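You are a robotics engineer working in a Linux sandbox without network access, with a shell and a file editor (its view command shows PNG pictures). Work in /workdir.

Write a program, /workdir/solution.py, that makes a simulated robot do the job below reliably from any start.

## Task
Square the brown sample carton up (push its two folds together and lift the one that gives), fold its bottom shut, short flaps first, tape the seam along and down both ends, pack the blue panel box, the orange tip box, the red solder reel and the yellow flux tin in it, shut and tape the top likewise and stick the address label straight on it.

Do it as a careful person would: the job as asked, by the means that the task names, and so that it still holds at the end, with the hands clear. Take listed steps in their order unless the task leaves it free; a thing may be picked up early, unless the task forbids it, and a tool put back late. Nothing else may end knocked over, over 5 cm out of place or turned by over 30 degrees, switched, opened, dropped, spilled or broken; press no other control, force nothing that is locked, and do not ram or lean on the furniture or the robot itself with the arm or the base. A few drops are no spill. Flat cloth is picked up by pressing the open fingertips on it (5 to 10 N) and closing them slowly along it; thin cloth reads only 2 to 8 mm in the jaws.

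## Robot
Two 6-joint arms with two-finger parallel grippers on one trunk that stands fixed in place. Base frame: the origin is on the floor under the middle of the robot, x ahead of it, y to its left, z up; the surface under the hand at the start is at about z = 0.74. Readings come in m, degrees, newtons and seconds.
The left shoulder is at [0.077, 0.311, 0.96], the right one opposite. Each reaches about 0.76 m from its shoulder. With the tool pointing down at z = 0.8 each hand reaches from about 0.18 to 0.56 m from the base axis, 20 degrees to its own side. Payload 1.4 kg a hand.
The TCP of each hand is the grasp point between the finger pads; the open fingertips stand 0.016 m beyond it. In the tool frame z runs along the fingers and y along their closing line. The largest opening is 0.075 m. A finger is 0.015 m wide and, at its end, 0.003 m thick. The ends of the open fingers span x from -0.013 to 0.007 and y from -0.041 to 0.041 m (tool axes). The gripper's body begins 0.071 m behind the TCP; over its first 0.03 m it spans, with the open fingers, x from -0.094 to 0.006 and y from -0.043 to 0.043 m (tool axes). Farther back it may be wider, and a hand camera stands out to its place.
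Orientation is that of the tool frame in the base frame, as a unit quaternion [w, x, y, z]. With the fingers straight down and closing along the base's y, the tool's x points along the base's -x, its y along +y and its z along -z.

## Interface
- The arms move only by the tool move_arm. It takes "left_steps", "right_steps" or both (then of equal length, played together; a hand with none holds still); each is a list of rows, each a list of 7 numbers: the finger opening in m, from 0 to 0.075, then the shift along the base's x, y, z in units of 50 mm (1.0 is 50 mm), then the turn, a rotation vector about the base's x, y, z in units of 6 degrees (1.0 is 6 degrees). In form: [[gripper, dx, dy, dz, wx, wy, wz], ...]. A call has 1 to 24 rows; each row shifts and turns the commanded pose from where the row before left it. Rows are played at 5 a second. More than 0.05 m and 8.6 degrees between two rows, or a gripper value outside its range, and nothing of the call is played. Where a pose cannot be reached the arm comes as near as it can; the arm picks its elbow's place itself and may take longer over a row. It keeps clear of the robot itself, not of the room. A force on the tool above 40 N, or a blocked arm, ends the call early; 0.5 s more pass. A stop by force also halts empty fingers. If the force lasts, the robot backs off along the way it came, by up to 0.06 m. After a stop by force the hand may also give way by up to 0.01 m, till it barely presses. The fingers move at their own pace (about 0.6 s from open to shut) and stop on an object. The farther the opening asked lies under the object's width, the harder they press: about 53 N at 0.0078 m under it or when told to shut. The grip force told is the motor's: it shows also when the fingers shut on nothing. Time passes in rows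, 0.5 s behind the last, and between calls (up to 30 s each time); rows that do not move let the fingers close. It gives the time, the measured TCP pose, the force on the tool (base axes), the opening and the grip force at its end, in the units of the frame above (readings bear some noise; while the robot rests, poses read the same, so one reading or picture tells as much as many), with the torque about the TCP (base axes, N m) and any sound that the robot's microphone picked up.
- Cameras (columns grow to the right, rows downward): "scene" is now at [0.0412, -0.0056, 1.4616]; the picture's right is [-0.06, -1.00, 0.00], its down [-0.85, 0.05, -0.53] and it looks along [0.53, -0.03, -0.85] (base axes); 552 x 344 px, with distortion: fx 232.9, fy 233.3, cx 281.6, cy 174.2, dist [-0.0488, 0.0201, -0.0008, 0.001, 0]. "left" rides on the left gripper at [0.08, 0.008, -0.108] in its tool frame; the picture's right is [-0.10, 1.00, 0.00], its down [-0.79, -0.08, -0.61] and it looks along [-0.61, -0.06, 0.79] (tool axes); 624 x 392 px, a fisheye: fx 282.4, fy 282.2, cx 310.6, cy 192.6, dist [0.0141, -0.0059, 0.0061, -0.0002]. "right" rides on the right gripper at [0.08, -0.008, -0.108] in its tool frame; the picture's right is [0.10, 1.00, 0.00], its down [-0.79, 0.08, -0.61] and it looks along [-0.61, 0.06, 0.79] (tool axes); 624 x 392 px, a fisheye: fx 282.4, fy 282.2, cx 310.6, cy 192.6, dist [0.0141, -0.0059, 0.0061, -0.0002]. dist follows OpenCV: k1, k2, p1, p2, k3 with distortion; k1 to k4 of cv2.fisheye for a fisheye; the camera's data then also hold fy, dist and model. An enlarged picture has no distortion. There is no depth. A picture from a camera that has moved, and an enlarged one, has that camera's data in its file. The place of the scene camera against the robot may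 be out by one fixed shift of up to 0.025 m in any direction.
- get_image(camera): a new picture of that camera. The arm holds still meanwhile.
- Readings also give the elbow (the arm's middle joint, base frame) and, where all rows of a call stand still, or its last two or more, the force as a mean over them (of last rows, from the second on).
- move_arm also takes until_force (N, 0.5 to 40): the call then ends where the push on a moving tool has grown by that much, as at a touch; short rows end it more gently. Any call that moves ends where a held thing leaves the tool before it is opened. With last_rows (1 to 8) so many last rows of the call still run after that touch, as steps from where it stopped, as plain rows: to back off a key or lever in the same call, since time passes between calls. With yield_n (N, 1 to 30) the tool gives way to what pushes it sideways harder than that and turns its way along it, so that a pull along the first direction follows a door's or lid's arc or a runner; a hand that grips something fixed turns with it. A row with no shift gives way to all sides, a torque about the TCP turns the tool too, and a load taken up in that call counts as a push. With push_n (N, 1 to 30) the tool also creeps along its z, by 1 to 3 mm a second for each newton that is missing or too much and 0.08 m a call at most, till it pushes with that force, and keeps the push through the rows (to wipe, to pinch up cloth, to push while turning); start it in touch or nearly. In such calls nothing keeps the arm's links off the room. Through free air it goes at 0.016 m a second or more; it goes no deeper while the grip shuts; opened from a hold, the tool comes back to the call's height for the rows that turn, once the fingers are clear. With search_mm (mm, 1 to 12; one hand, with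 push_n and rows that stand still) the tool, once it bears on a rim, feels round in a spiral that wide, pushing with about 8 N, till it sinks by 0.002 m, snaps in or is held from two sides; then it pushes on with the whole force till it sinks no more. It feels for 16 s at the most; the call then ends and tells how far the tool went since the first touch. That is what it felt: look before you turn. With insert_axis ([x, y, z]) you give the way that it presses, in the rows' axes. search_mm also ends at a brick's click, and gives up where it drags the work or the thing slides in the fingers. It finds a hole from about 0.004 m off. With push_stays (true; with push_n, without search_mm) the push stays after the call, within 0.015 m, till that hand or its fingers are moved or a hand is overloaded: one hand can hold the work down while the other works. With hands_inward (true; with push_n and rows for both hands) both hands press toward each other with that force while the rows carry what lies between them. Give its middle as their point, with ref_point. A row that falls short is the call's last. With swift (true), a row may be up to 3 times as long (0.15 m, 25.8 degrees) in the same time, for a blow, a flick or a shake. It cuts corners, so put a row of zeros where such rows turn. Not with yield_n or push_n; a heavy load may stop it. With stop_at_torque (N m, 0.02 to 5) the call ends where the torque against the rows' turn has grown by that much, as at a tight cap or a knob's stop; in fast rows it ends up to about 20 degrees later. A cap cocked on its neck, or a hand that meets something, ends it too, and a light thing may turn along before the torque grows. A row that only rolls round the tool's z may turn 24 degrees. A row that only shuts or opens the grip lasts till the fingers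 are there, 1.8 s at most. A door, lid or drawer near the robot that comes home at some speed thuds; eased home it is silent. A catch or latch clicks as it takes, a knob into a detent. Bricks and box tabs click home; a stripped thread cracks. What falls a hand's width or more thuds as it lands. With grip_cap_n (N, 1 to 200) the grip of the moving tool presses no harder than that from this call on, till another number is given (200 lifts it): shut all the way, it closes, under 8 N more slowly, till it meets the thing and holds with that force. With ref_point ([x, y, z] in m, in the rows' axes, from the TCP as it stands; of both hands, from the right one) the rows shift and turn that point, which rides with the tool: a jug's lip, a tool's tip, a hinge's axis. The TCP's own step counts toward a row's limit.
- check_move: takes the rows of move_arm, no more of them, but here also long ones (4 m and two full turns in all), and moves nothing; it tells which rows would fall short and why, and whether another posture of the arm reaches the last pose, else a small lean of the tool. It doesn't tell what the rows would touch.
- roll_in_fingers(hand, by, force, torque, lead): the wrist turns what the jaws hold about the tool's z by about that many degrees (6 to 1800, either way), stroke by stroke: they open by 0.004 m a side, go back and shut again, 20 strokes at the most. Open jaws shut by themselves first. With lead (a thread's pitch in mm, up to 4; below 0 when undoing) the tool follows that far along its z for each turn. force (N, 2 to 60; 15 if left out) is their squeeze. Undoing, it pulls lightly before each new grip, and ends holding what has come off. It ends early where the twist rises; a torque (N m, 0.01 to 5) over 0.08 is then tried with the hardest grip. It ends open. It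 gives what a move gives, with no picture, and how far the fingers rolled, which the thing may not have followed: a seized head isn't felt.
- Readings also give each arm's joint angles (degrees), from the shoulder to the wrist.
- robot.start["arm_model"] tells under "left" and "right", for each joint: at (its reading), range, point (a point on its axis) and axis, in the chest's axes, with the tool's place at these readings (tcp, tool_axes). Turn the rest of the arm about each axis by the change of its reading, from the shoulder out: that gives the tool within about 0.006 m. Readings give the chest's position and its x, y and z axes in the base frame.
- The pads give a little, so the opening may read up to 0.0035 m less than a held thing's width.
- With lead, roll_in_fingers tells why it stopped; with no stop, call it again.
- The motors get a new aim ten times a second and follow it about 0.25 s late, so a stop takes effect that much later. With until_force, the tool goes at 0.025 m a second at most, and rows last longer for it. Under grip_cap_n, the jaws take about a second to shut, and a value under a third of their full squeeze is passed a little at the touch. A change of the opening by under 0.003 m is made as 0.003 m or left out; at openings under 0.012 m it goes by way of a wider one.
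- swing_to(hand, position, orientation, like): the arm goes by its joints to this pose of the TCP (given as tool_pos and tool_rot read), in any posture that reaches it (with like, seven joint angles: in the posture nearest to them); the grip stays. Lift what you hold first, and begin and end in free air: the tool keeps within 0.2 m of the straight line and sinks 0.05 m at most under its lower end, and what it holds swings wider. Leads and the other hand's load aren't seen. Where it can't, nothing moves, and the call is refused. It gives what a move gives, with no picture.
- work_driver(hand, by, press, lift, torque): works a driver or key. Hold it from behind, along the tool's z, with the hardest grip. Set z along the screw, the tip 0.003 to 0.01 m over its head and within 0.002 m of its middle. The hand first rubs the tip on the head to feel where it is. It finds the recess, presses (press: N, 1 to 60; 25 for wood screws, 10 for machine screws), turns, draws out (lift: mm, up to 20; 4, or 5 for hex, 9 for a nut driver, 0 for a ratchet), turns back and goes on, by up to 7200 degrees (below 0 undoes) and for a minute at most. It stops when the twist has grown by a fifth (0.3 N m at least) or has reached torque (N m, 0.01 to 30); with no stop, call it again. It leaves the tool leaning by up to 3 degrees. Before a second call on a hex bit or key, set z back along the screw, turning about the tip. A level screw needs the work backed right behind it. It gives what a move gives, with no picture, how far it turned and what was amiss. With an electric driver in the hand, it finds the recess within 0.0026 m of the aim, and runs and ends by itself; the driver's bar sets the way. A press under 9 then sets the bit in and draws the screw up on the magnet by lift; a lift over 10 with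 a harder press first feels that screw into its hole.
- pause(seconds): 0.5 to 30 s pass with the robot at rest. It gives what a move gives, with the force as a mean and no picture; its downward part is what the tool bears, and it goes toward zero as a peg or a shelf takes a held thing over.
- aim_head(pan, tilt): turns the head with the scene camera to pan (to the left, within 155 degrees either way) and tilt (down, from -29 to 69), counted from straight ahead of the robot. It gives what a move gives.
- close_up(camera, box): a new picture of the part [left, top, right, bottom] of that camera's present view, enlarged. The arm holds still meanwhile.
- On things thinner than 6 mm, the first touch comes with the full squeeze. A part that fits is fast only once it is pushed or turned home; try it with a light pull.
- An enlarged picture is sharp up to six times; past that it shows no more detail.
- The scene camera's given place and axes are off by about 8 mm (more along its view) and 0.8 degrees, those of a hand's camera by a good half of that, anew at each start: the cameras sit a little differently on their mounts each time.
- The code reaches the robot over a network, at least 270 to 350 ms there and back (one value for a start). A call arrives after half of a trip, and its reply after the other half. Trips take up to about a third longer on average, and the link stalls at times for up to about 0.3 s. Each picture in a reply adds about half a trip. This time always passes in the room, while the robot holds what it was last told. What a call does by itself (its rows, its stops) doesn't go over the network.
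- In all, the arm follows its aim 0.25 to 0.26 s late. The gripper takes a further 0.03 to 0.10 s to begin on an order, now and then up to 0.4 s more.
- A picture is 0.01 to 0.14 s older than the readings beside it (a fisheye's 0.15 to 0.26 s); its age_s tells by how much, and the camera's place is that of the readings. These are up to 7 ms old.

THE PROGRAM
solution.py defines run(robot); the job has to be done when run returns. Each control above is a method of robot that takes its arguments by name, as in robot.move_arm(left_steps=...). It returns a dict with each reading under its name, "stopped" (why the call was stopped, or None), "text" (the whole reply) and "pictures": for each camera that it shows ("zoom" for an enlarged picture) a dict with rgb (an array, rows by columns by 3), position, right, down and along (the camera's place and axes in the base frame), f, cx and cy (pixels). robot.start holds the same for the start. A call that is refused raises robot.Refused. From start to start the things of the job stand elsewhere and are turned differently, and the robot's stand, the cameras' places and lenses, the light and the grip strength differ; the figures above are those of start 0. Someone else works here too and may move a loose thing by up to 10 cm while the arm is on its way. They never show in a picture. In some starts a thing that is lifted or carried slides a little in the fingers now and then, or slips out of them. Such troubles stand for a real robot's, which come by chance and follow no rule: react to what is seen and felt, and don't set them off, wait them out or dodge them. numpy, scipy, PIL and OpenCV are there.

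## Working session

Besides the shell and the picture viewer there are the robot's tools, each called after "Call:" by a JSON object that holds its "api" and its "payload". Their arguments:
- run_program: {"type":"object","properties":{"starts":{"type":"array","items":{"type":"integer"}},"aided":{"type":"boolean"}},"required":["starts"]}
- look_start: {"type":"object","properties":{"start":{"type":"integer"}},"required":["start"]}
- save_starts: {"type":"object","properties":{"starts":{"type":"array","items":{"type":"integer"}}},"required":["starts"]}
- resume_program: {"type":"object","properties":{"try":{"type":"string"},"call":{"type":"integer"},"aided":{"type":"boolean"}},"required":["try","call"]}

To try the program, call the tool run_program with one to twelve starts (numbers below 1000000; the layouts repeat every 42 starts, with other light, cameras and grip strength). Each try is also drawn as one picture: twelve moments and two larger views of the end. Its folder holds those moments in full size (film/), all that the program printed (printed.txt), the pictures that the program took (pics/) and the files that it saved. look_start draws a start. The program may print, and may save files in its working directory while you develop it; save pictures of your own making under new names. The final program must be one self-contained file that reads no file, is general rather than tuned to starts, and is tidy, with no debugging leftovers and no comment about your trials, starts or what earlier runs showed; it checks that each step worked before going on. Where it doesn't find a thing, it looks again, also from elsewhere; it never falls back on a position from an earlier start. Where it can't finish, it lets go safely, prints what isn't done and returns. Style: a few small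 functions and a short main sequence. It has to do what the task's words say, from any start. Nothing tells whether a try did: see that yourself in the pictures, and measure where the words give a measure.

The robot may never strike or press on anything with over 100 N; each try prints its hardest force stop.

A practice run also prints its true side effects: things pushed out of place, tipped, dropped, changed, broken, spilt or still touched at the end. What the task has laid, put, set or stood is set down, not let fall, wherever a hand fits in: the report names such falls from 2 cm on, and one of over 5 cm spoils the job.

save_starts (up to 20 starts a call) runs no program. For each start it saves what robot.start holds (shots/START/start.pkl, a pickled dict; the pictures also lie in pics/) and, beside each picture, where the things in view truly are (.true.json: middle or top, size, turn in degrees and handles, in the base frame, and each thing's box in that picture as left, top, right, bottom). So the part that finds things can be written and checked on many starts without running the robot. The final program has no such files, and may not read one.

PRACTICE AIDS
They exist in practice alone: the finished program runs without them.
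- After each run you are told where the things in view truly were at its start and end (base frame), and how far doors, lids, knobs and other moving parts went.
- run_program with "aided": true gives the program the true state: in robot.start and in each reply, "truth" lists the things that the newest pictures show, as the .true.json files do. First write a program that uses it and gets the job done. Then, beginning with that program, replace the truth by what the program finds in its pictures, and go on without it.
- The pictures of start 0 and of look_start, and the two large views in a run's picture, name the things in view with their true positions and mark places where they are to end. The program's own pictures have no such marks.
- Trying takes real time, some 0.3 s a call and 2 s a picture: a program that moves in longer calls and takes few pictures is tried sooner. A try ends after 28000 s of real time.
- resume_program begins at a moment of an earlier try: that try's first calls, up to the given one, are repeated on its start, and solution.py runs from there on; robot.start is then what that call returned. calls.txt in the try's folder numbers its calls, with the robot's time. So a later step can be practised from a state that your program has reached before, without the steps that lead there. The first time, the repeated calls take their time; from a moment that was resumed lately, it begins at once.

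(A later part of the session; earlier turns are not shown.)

```bash
cd /workdir && wc -l src/*.py && cat src/a_geom.py src/b_arms.py
```

```text
  282 src/a_geom.py
  203 src/b_arms.py
  154 src/c_see.py
  135 src/d_things.py
  180 src/e_bench.py
  173 src/f_square.py
  108 src/g_carry.py
   61 src/h_flaps.py
   82 src/i_gun.py
   39 src/j_tape.py
 1417 total
"""Squares up, tapes, packs and labels the sample carton with two arms.

Lengths are in metres and angles in degrees, in the robot's base frame.
"""
from itertools import product
from typing import NamedTuple

import cv2
import numpy as np
from scipy.optimize import least_squares


# ---------------------------------------------------------------- geometry

X, Y, Z = np.eye(3)
NONE = np.zeros(3)
SIDE = {'left': 1, 'right': -1}
OTHER = {'left': 'right', 'right': 'left'}
TABLE = .74


class Trouble(Exception):
    """A step could not be done."""


def vec(*values):
    return np.array(values, float)


def norm(v):
    return float(np.linalg.norm(v))


def unit(v):
    return v / norm(v)


def sin(angle):
    return np.sin(np.radians(angle))


def cos(angle):
    return np.cos(np.radians(angle))


def wrap(angle, period=360):
    return (angle + period / 2) % period - period / 2


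def heading(angle):
    return vec(cos(angle), sin(angle), 0)


def angle_of(x, y):
    return np.degrees(np.arctan2(y, x))


def rot(axis, angle):
    return cv2.Rodrigues(unit(axis) * np.radians(angle))[0]


def rotvec(matrix):
    return cv2.Rodrigues(np.ascontiguousarray(matrix))[0].ravel()


def from_quaternion(q):
    return cv2.Rodrigues(2 * np.arctan2(norm(q[1:]), q[0]) * unit(vec(*q[1:]) + 1e-12))[0]


def to_quaternion(matrix):
    turn = rotvec(matrix) + 1e-12
    return [float(np.cos(norm(turn) / 2)), *map(float, unit(turn) * np.sin(norm(turn) / 2))]


def frame(z, x):
    """Axes with this z, and an x as near to the given one as can be."""
    z = unit(z)
    x = unit(x - z * (x @ z))
    return np.column_stack([x, np.cross(z, x), z])


def leaning(x, tilt=0, toward=None, lean=0):
    """A tool that points down, its camera on side x; the tip is tilted away from x, and leant toward a side."""
    axes = rot(np.cross(Z, x), tilt) @ frame(-Z, x)
    return axes if toward is None else rot(np.cross(toward, Z), lean) @ axes


class Box(NamedTuple):
    middle: np.ndarray
    half: np.ndarray
    axes: np.ndarray = np.eye(3)

    def corners(self):
        signs = np.array([[i, j, k] for i in (-1, 1) for j in (-1, 1) for k in (-1, 1)])
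        return self.middle + (signs * self.half) @ self.axes.T

    def gap(self, balls):
        """Distance from the box of each ball (x, y, z, radius); below 0 where they overlap."""
        out = np.abs((balls[..., :3] - self.middle) @ self.axes) - self.half
        return np.linalg.norm(np.maximum(out, 0), axis=-1) + np.minimum(out.max(-1), 0) - balls[..., 3]


def beads(a, b, radius, count):
    return np.c_[np.linspace(a, b, count), np.broadcast_to(radius, count)]


def placed(balls, origin, axes):
    centres = np.einsum('...ij,nj->...ni', axes, balls[:, :3]) + origin[..., None, :]
    return np.concatenate([centres, np.broadcast_to(balls[:, 3:], (*centres.shape[:-1], 1))], -1)


# ---------------------------------------------------------------- the arms' build

LOW = vec(-148, -88, 16, -88, 2, -118)
HIGH = vec(173, 118, 175, 88, 178, 118)
STIFFNESS = vec(80, 80, 80, 10, 10, 10)         # N m per radian
FRICTION = vec(1, 1, 1, .15, .15, .15)          # N m
TIP = vec(0, 0, .016)                           # the fingertips, in the tool's frame
TRUNK = [Box(vec(0, 0, .8), vec(.155, .4, .105)), Box(vec(0, 0, 1.25), vec(.05, .05, .35))]


class Aim(NamedTuple):
    """Where a point that rides with the tool is to be, the force that it is to press with, and the drag to expect."""
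    point: np.ndarray
    axes: np.ndarray
    grip: float = 0.
    at: np.ndarray = TIP
    push: np.ndarray = NONE
    drag: np.ndarray = NONE

    @property
    def tcp(self):
        return self.point - self.axes @ self.at

    def moved(self, shift):
        return self._replace(point=self.point + shift)

    def pressing(self, push, drag=NONE):
        return self._replace(push=push, drag=drag)

    def opened(self, grip):
        return self._replace(grip=grip)


class Hold(NamedTuple):
    """The TCP and the tool's axes in the frame of a gripped thing."""
    tcp: np.ndarray
    axes: np.ndarray

    def aim(self, point, axes, at, grip=0.):
        """Puts the thing's own point `at` on the point, with the thing turned to these axes."""
        return Aim(point, axes @ self.axes, grip, (at - self.tcp) @ self.axes)

    def load(self, balls):
        return placed(balls, -self.tcp @ self.axes, self.axes.T)


def touching(point, axes, toward):
    """Shut fingertips with that corner on the point which is foremost in this direction."""
    return Aim(point, axes, 0., TIP + vec(.007, .003, 0) * np.clip(3 * toward @ axes, -1, 1))


def outward(hand, point):
    """The level direction from the hand's shoulder to the point."""
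    return unit((point - vec(.06, .3 * SIDE[hand], 0)) * vec(1, 1, 0))


def spin(axis, angles):
    """Rotations about the axis with this index, for an array of angles."""
    i, j = (axis + 1) % 3, (axis + 2) % 3
    out = np.zeros((*np.shape(angles), 3, 3))
    out[..., axis, axis] = 1
    out[..., i, i] = out[..., j, j] = cos(angles)
    out[..., j, i] = sin(angles)
    out[..., i, j] = -out[..., j, i]
    return out


def forward(hand, q):
    """TCP, tool axes, and the points that outline the links, at joint angles q."""
    s = SIDE[hand]
    axes = spin(2, -s * q[..., 0])
    shoulder = vec(.06, .3 * s, .96) + .02 * axes[..., 0]
    axes = axes @ spin(1, q[..., 1])
    elbow = shoulder + .264 * axes[..., 2]
    fore = axes @ spin(1, q[..., 2] - 90)
    pitch = elbow + fore @ vec(.245, 0, .06)
    axes = fore @ spin(1, q[..., 3])
    wrist = pitch + .074 * axes[..., 0]
    outline = shoulder, elbow, elbow + .05 * fore[..., 2], pitch, wrist, wrist + .04 * axes[..., 2]
    axes = axes @ spin(2, s * (q[..., 4] - 90)) @ spin(0, -s * q[..., 5])
    return wrist + axes @ vec(.1663, 0, -.044), axes @ np.array([Z, Y, -X]), outline


def inverse(hand, tcp, axes):
    """Joint angles for poses, whether in their range or not; the arm is stretched where it is too far."""
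    s = SIDE[hand]
    wrist = tcp - axes @ vec(.044, 0, .1663) - vec(.06, .3 * s, .96)
    yaw = angle_of(wrist[..., 0], wrist[..., 1])
    axes = spin(2, -yaw) @ axes
    side = np.degrees(np.arcsin(np.clip(axes[..., 1, 2], -1, 1)))
    pitch = wrap(angle_of(axes[..., 0, 2], -axes[..., 2, 2]) - 90) + 90
    rest = spin(2, -side) @ spin(1, -pitch) @ axes
    roll = angle_of(rest[..., 1, 1], rest[..., 2, 1])
    out, up = np.hypot(wrist[..., 0], wrist[..., 1]) - .02 - .074 * cos(pitch), wrist[..., 2] + .074 * sin(pitch)
    reach = np.hypot(out, up)
    bend = np.arccos(np.clip((.264 ** 2 + reach ** 2 - .245 ** 2 - .06 ** 2) / (.528 * reach), -1, 1))
    upper = angle_of(up, out) - np.degrees(bend)
    lower = angle_of(out - .264 * sin(upper), .264 * cos(upper) - up) + angle_of(.245, .06)
    return np.stack([-s * yaw, upper, wrap(lower - upper) + 90, wrap(pitch - lower), 90 + s * side, -s * roll], -1)


def joints(hand, aim):
    return inverse(hand, aim.tcp, aim.axes)


def jacobian(hand, q, at):
    tcp, axes, _ = forward(hand, q + np.vstack([np.zeros(6), .01 * np.eye(6)]))
    points = tcp + axes @ at
    turns = (axes[1:] @ axes[0].T)[:, (2, 0, 1), (1, 2, 0)]
    return np.c_[points[1:] - points[0], turns].T / np.radians(.01)


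def hand_balls(width):
    """The gripper and its camera as balls, in the tool's frame."""
    parts = [beads((-.044, 0, -.11), (-.044, 0, -.166), .04, 3), beads((0, 0, -.135), (.07, 0, -.128), .01, 4),
             vec(.091, 0, -.122, .02)]
    thick = np.linspace(.003, .013, 7)
    for s in (1, -1):
        y = s * width / 2
        parts += [beads((.004, y + s * .002, .013), (-.005, y + s * .013, -.06), thick, 7),
                  beads((-.005, y + s * .002, .013), (-.08, y + s * .013, -.06), thick, 7),
                  beads((-.012, s * .025, -.088), (-.076, s * .025, -.088), .02, 4)]
    return np.vstack(parts)


def arm_balls(hand, q, tool_balls):
    """An arm with the balls that ride on its tool, at joint angles q."""
    tcp, axes, (shoulder, elbow, crook, pitch, wrist, motor) = forward(hand, q)
    centres = np.concatenate([np.linspace(shoulder, elbow, 6, axis=-2)[..., 2:, :],
                              np.linspace(crook, pitch, 7, axis=-2), np.stack([wrist, motor], -2)], -2)
    links = np.concatenate([centres, np.full((*centres.shape[:-1], 1), .046)], -1)
    return np.concatenate([links, placed(tool_balls, tcp, axes)], -2)


def comfort(hand, aims, obstacles, load=None):
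    """For each aim, 1 where the arm has ample room there and in its joints, and about 0 where it has none."""
    q = inverse(hand, np.array([aim.tcp for aim in aims]), np.array([aim.axes for aim in aims]))
    tool = hand_balls(aims[0].grip)
    need = np.minimum(.2 * (TIP[2] - tool[:, 2]), .022)
    if load is not None:
        tool, need = np.vstack([tool, load]), np.r_[need, np.full(len(load), .012)]
    balls = arm_balls(hand, q, tool)
    need = np.r_[np.full(balls.shape[1] - len(need), .03), need]
    room = np.min([(box.gap(balls) + .004) / (need + .004) for box in obstacles + TRUNK], (0, 2))
    return np.minimum(np.minimum(room, 1), np.minimum(q - LOW, HIGH - q).min(-1) / 14)


def easiest(hand, way, obstacles, *ranges, load=None):
    """The style for which way(hand, *style), a list of aims, is most comfortable, and its score.

    A style has one value from each range, whose first values are preferred.
    """
    styles = list(product(*ranges))
    aims = [aim for style in styles for aim in way(hand, *style)]
    scores = comfort(hand, aims, obstacles, load).reshape(len(styles), -1).min(1)
    scores -= .03 * np.sum(list(product(*(range(len(values)) for values in ranges))), 1)
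    return styles[scores.argmax()], scores.max()


def either(way, obstacles, *ranges, hands=SIDE, load=None):
    """The easiest way of any one hand as stages ({hand: aim}), and its score."""
    best = {hand: easiest(hand, way, obstacles, *ranges, load=load) for hand in hands}
    hand = max(best, key=lambda hand: best[hand][1])
    return [{hand: aim} for aim in way(hand, *best[hand][0])], best[hand][1]


def together(way, obstacles, *ranges):
    """The easiest ways of both hands as stages ({hand: aim}), the worse score, and their styles."""
    styles, scores = zip(*(easiest(hand, way, obstacles, *ranges) for hand in SIDE))
    ways = [way(hand, *style) for hand, style in zip(SIDE, styles)]
    return [dict(zip(SIDE, aims)) for aims in zip(*ways)], min(scores), dict(zip(SIDE, styles))


# ---------------------------------------------------------------- moving the arms

MOST_LEAD = vec(7, 7, 7, 25, 25, 12)
MOST_LAG = .105                                         # farther behind its command, an arm counts as blocked


class Arms:
    """Moves the soft arms: by checked ways through free air, and with feedback where they touch."""

    def __init__(self, robot):
        self.robot = robot
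        self.reading = robot.start
        self.sent = {hand: (*self.pose(hand), min(.075, self.width(hand))) for hand in SIDE}
        self.lead = {hand: np.zeros(6) for hand in SIDE}       # how far the joints' commands run ahead
        self.aim = {}
        self.load = {}                                         # balls of what a hand holds
        self.unsure = set()                                    # hands whose commanded pose a stop has changed
        self.sounds = ''
        self.random = np.random.default_rng(0)

    def call(self, name, **arguments):
        reply = getattr(self.robot, name)(**arguments)
        if 't' in reply:
            self.reading = reply
            self.sounds += ''.join(line for line in reply['text'].split('\n') if line.startswith('heard'))
        return reply

    def pose(self, hand):
        return vec(*self.reading[hand + '_tool_pos']), from_quaternion(self.reading[hand + '_tool_rot'])

    def point(self, hand, at=TIP):
        tcp, axes = self.pose(hand)
        return tcp + axes @ at

    def width(self, hand):
        return self.reading[hand + '_gripper_width']

    def play(self, paths, step, **options):
        """Runs each hand through its list of (tcp, axes, opening); False if that was cut short."""
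        rows, poses = {hand: [] for hand in paths}, {hand: [] for hand in paths}
        last = {hand: self.sent[hand] for hand in paths}
        for stage in zip(*paths.values()):
            stage = dict(zip(paths, stage))
            moves = {hand: (to[0] - last[hand][0], rotvec(to[1] @ last[hand][1].T)) for hand, to in stage.items()}
            count = max(max(norm(shift), norm(turn) * .3) for shift, turn in moves.values()) // step + 1
            for hand, (shift, turn) in moves.items():
                tcp, axes, grip = last[hand]
                for part in np.arange(1, count + 1) / count:
                    opening = float(np.clip(grip + part * (stage[hand][2] - grip), 0, .075))
                    rows[hand].append([opening, *map(float, np.r_[shift / .05, np.degrees(turn) / 6] / count)])
                    poses[hand].append((tcp + part * shift, cv2.Rodrigues(part * turn)[0] @ axes, opening))
            last = stage
        for first in range(0, len(rows[hand]), 24):
            reply = self.call('move_arm', **{h + '_steps': rows[h][first:first + 24] for h in paths}, **options)
            stopped = reply['stopped'] or 'out of reach' in reply['text']
            for hand in paths:
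                end = poses[hand][:first + 24][-1]
                self.sent[hand] = (*self.pose(hand), end[2]) if stopped else end
            if stopped:
                self.unsure |= set(paths)
                return False
        return True

    def command(self, hand, aim):
        """The pose to ask for so that the hand comes to its aim and presses there."""
        q = joints(hand, aim)
        jac = jacobian(hand, q, aim.at)[:3]
        strain = jac.T @ (aim.push + aim.drag) / STIFFNESS
        strain = np.degrees(strain) / max(1, norm(jac @ strain) / MOST_LAG)
        return (*forward(hand, np.clip(q + self.lead[hand] + strain, LOW + .5, HIGH - .5))[:2], aim.grip)

    def glide(self, *stages, step=.015, **options):
        """Straight from one stage ({hand: aim}) to the next, without feedback."""
        self.aim.update(stages[-1])
        return self.play({hand: [self.command(hand, stage[hand]) for stage in stages] for hand in stages[0]},
                         step, **options)

    def correct(self, hand, aim, limit):
        """Adds to the lead what the hand lags behind its aim, except along its push. Returns that lag."""
        tcp, axes = self.pose(hand)
        lag = shift = aim.point - tcp - axes @ aim.at
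        jac = jacobian(hand, joints(hand, aim), aim.at)
        if aim.push.any():
            along = unit(aim.push)
            spring = along @ np.linalg.inv(jac[:3] / STIFFNESS @ jac[:3].T)
            shift = lag - along * (spring @ lag) / (spring @ along)
            lag = lag - along * (lag @ along)
        lead = self.lead[hand] + .8 * np.degrees(np.linalg.solve(jac, np.r_[shift, rotvec(aim.axes @ axes.T)]))
        force = np.linalg.lstsq(jac[:3].T / FRICTION[:, None], STIFFNESS * np.radians(lead) / FRICTION, rcond=None)[0]
        self.lead[hand] = lead / max(1, norm(force) / limit, *np.abs(lead) / MOST_LEAD)
        return norm(lag)

    def follow(self, *stages, within=.004, limit=14, tries=3, step=.012, most=1.):
        """From stage to stage with feedback, straining by `limit` newtons at most.

        False as soon as a hand is stopped, or stays farther than `most` from its aim.
        """
        for stage in stages:
            for _ in range(tries):
                if not self.glide(stage, step=step):
                    return False
                lag = max(self.correct(hand, aim, limit) for hand, aim in stage.items())
                if lag < within:
                    break
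            if lag > most:
                return False
        return True

    def grip(self, hand, width, **options):
        self.aim[hand] = self.aim[hand].opened(width)
        self.play({hand: [(*self.sent[hand][:2], width)]}, 1, **options)

    def let_go(self, hand, width, back=.06):
        """Eases off where the hand is, opens it, and draws it back along its fingers."""
        tcp, axes = self.pose(hand)
        self.lead[hand] = np.zeros(6)
        self.glide({hand: Aim(tcp, axes, self.aim[hand].grip, NONE)})
        self.grip(hand, width)
        self.glide({hand: self.aim[hand].moved(-back * axes[:, 2])})

    def withdraw(self, *hands, back=.09):
        """Eases off and draws the hands back along their fingers, all at once."""
        here = {hand: Aim(*self.pose(hand), self.aim[hand].grip, NONE) for hand in hands}
        self.lead.update({hand: np.zeros(6) for hand in hands})
        self.glide(here, {hand: aim.moved(-back * aim.axes[:, 2]) for hand, aim in here.items()})

    def stroke(self, *stages, step=.008):
        """Glides through the stages, and draws back if that is cut short."""
        done = self.glide(*stages, step=step)
        if not done:
            self.withdraw(*stages[0])
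        return done

    def wait(self, seconds):
        self.call('pause', seconds=seconds)

    def tool_balls(self, hand, width):
        return np.vstack([hand_balls(width), *([self.load[hand]] if hand in self.load else [])])

    def apart(self, hand, q, width):
        """The gap to the other arm, at each of the joint angles q."""
        other = OTHER[hand]
        balls = arm_balls(hand, q, self.tool_balls(hand, width))[..., None, :]
        still = arm_balls(other, inverse(other, *self.pose(other)), self.tool_balls(other, self.width(other)))
        return (np.linalg.norm(balls[..., :3] - still[:, :3], axis=-1) - balls[..., 3] - still[:, 3]).min((-1, -2))

    def clearance(self, hand, q, width, obstacles):
        """The least gap to the obstacles, the trunk and the other arm, at each of the joint angles q."""
        balls = arm_balls(hand, q, self.tool_balls(hand, width))
        return np.min([self.apart(hand, q, width), *(box.gap(balls).min(-1) for box in obstacles + TRUNK)], 0)

    def plan(self, hand, aim, obstacles):
        """A short way in joint angles that keeps off everything, or None."""
        start, goal = inverse(hand, *self.pose(hand)), joints(hand, aim)
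        width = max(aim.grip, self.width(hand))
        ends = self.clearance(hand, np.array([start, goal]), width, obstacles) - .004

        def route(vias):
            nodes = [start, *vias, goal]
            return np.vstack([np.linspace(a, b, int(np.abs((b - a) * vec(1, 1, 1, .6, .6, .4)).max() / 2.5) + 2)[1:]
                              for a, b in zip(nodes, nodes[1:])])

        def free(way, margin):
            run = np.linalg.norm(np.diff(forward(hand, way)[0], axis=0, prepend=self.pose(hand)[0][None]), axis=1).cumsum()
            need = np.minimum(margin, np.minimum(ends[0] + run / 6, ends[1] + (run[-1] - run) / 6))
            return all((self.clearance(hand, way[part], width, obstacles) > need[part]).all()
                       for part in (slice(2, None, 5), slice(None)))

        if free(route([]), .035):
            return route([])
        for margin, spread in ((.035, 12), (.03, 25), (.015, 15), (.015, 40)):
            tries = [np.clip(start + np.outer(np.sort(self.random.random(count)), goal - start)
                             + self.random.normal(0, spread, (count, 6)) - vec(0, spread / 2, 0, 0, 0, 0),
                             LOW + 5, HIGH - 5) for count in (1, 2) * 100]
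            for way in sorted(map(route, tries), key=len):
                if free(way, margin):
                    return way
        return None

    def travel(self, hand, aim, obstacles):
        """Takes one hand through free air to its aim."""
        for _ in range(3):
            way = self.plan(hand, aim, obstacles)
            if way is None:
                raise Trouble('no free way for the %s arm' % hand)
            self.lead[hand], self.aim[hand] = np.zeros(6), aim
            tcps, axes, _ = forward(hand, np.clip(way[::-2][::-1], LOW + .5, HIGH - .5))
            if self.play({hand: [(*pose, aim.grip) for pose in zip(tcps, axes)]}, .04):
                return self.settle(hand)
        raise Trouble('the %s arm was stopped on its way' % hand)

    def settle(self, hand):
        """After a stop, tells the robot afresh which pose is commanded."""
        if hand in self.unsure:
            tcp, axes, _ = self.sent[hand]
            try:
                self.call('swing_to', hand=hand, position=list(map(float, tcp)), orientation=to_quaternion(axes),
                          like=self.reading[hand + '_joint angles'])
                self.unsure.discard(hand)
            except self.robot.Refused:
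                pass
```

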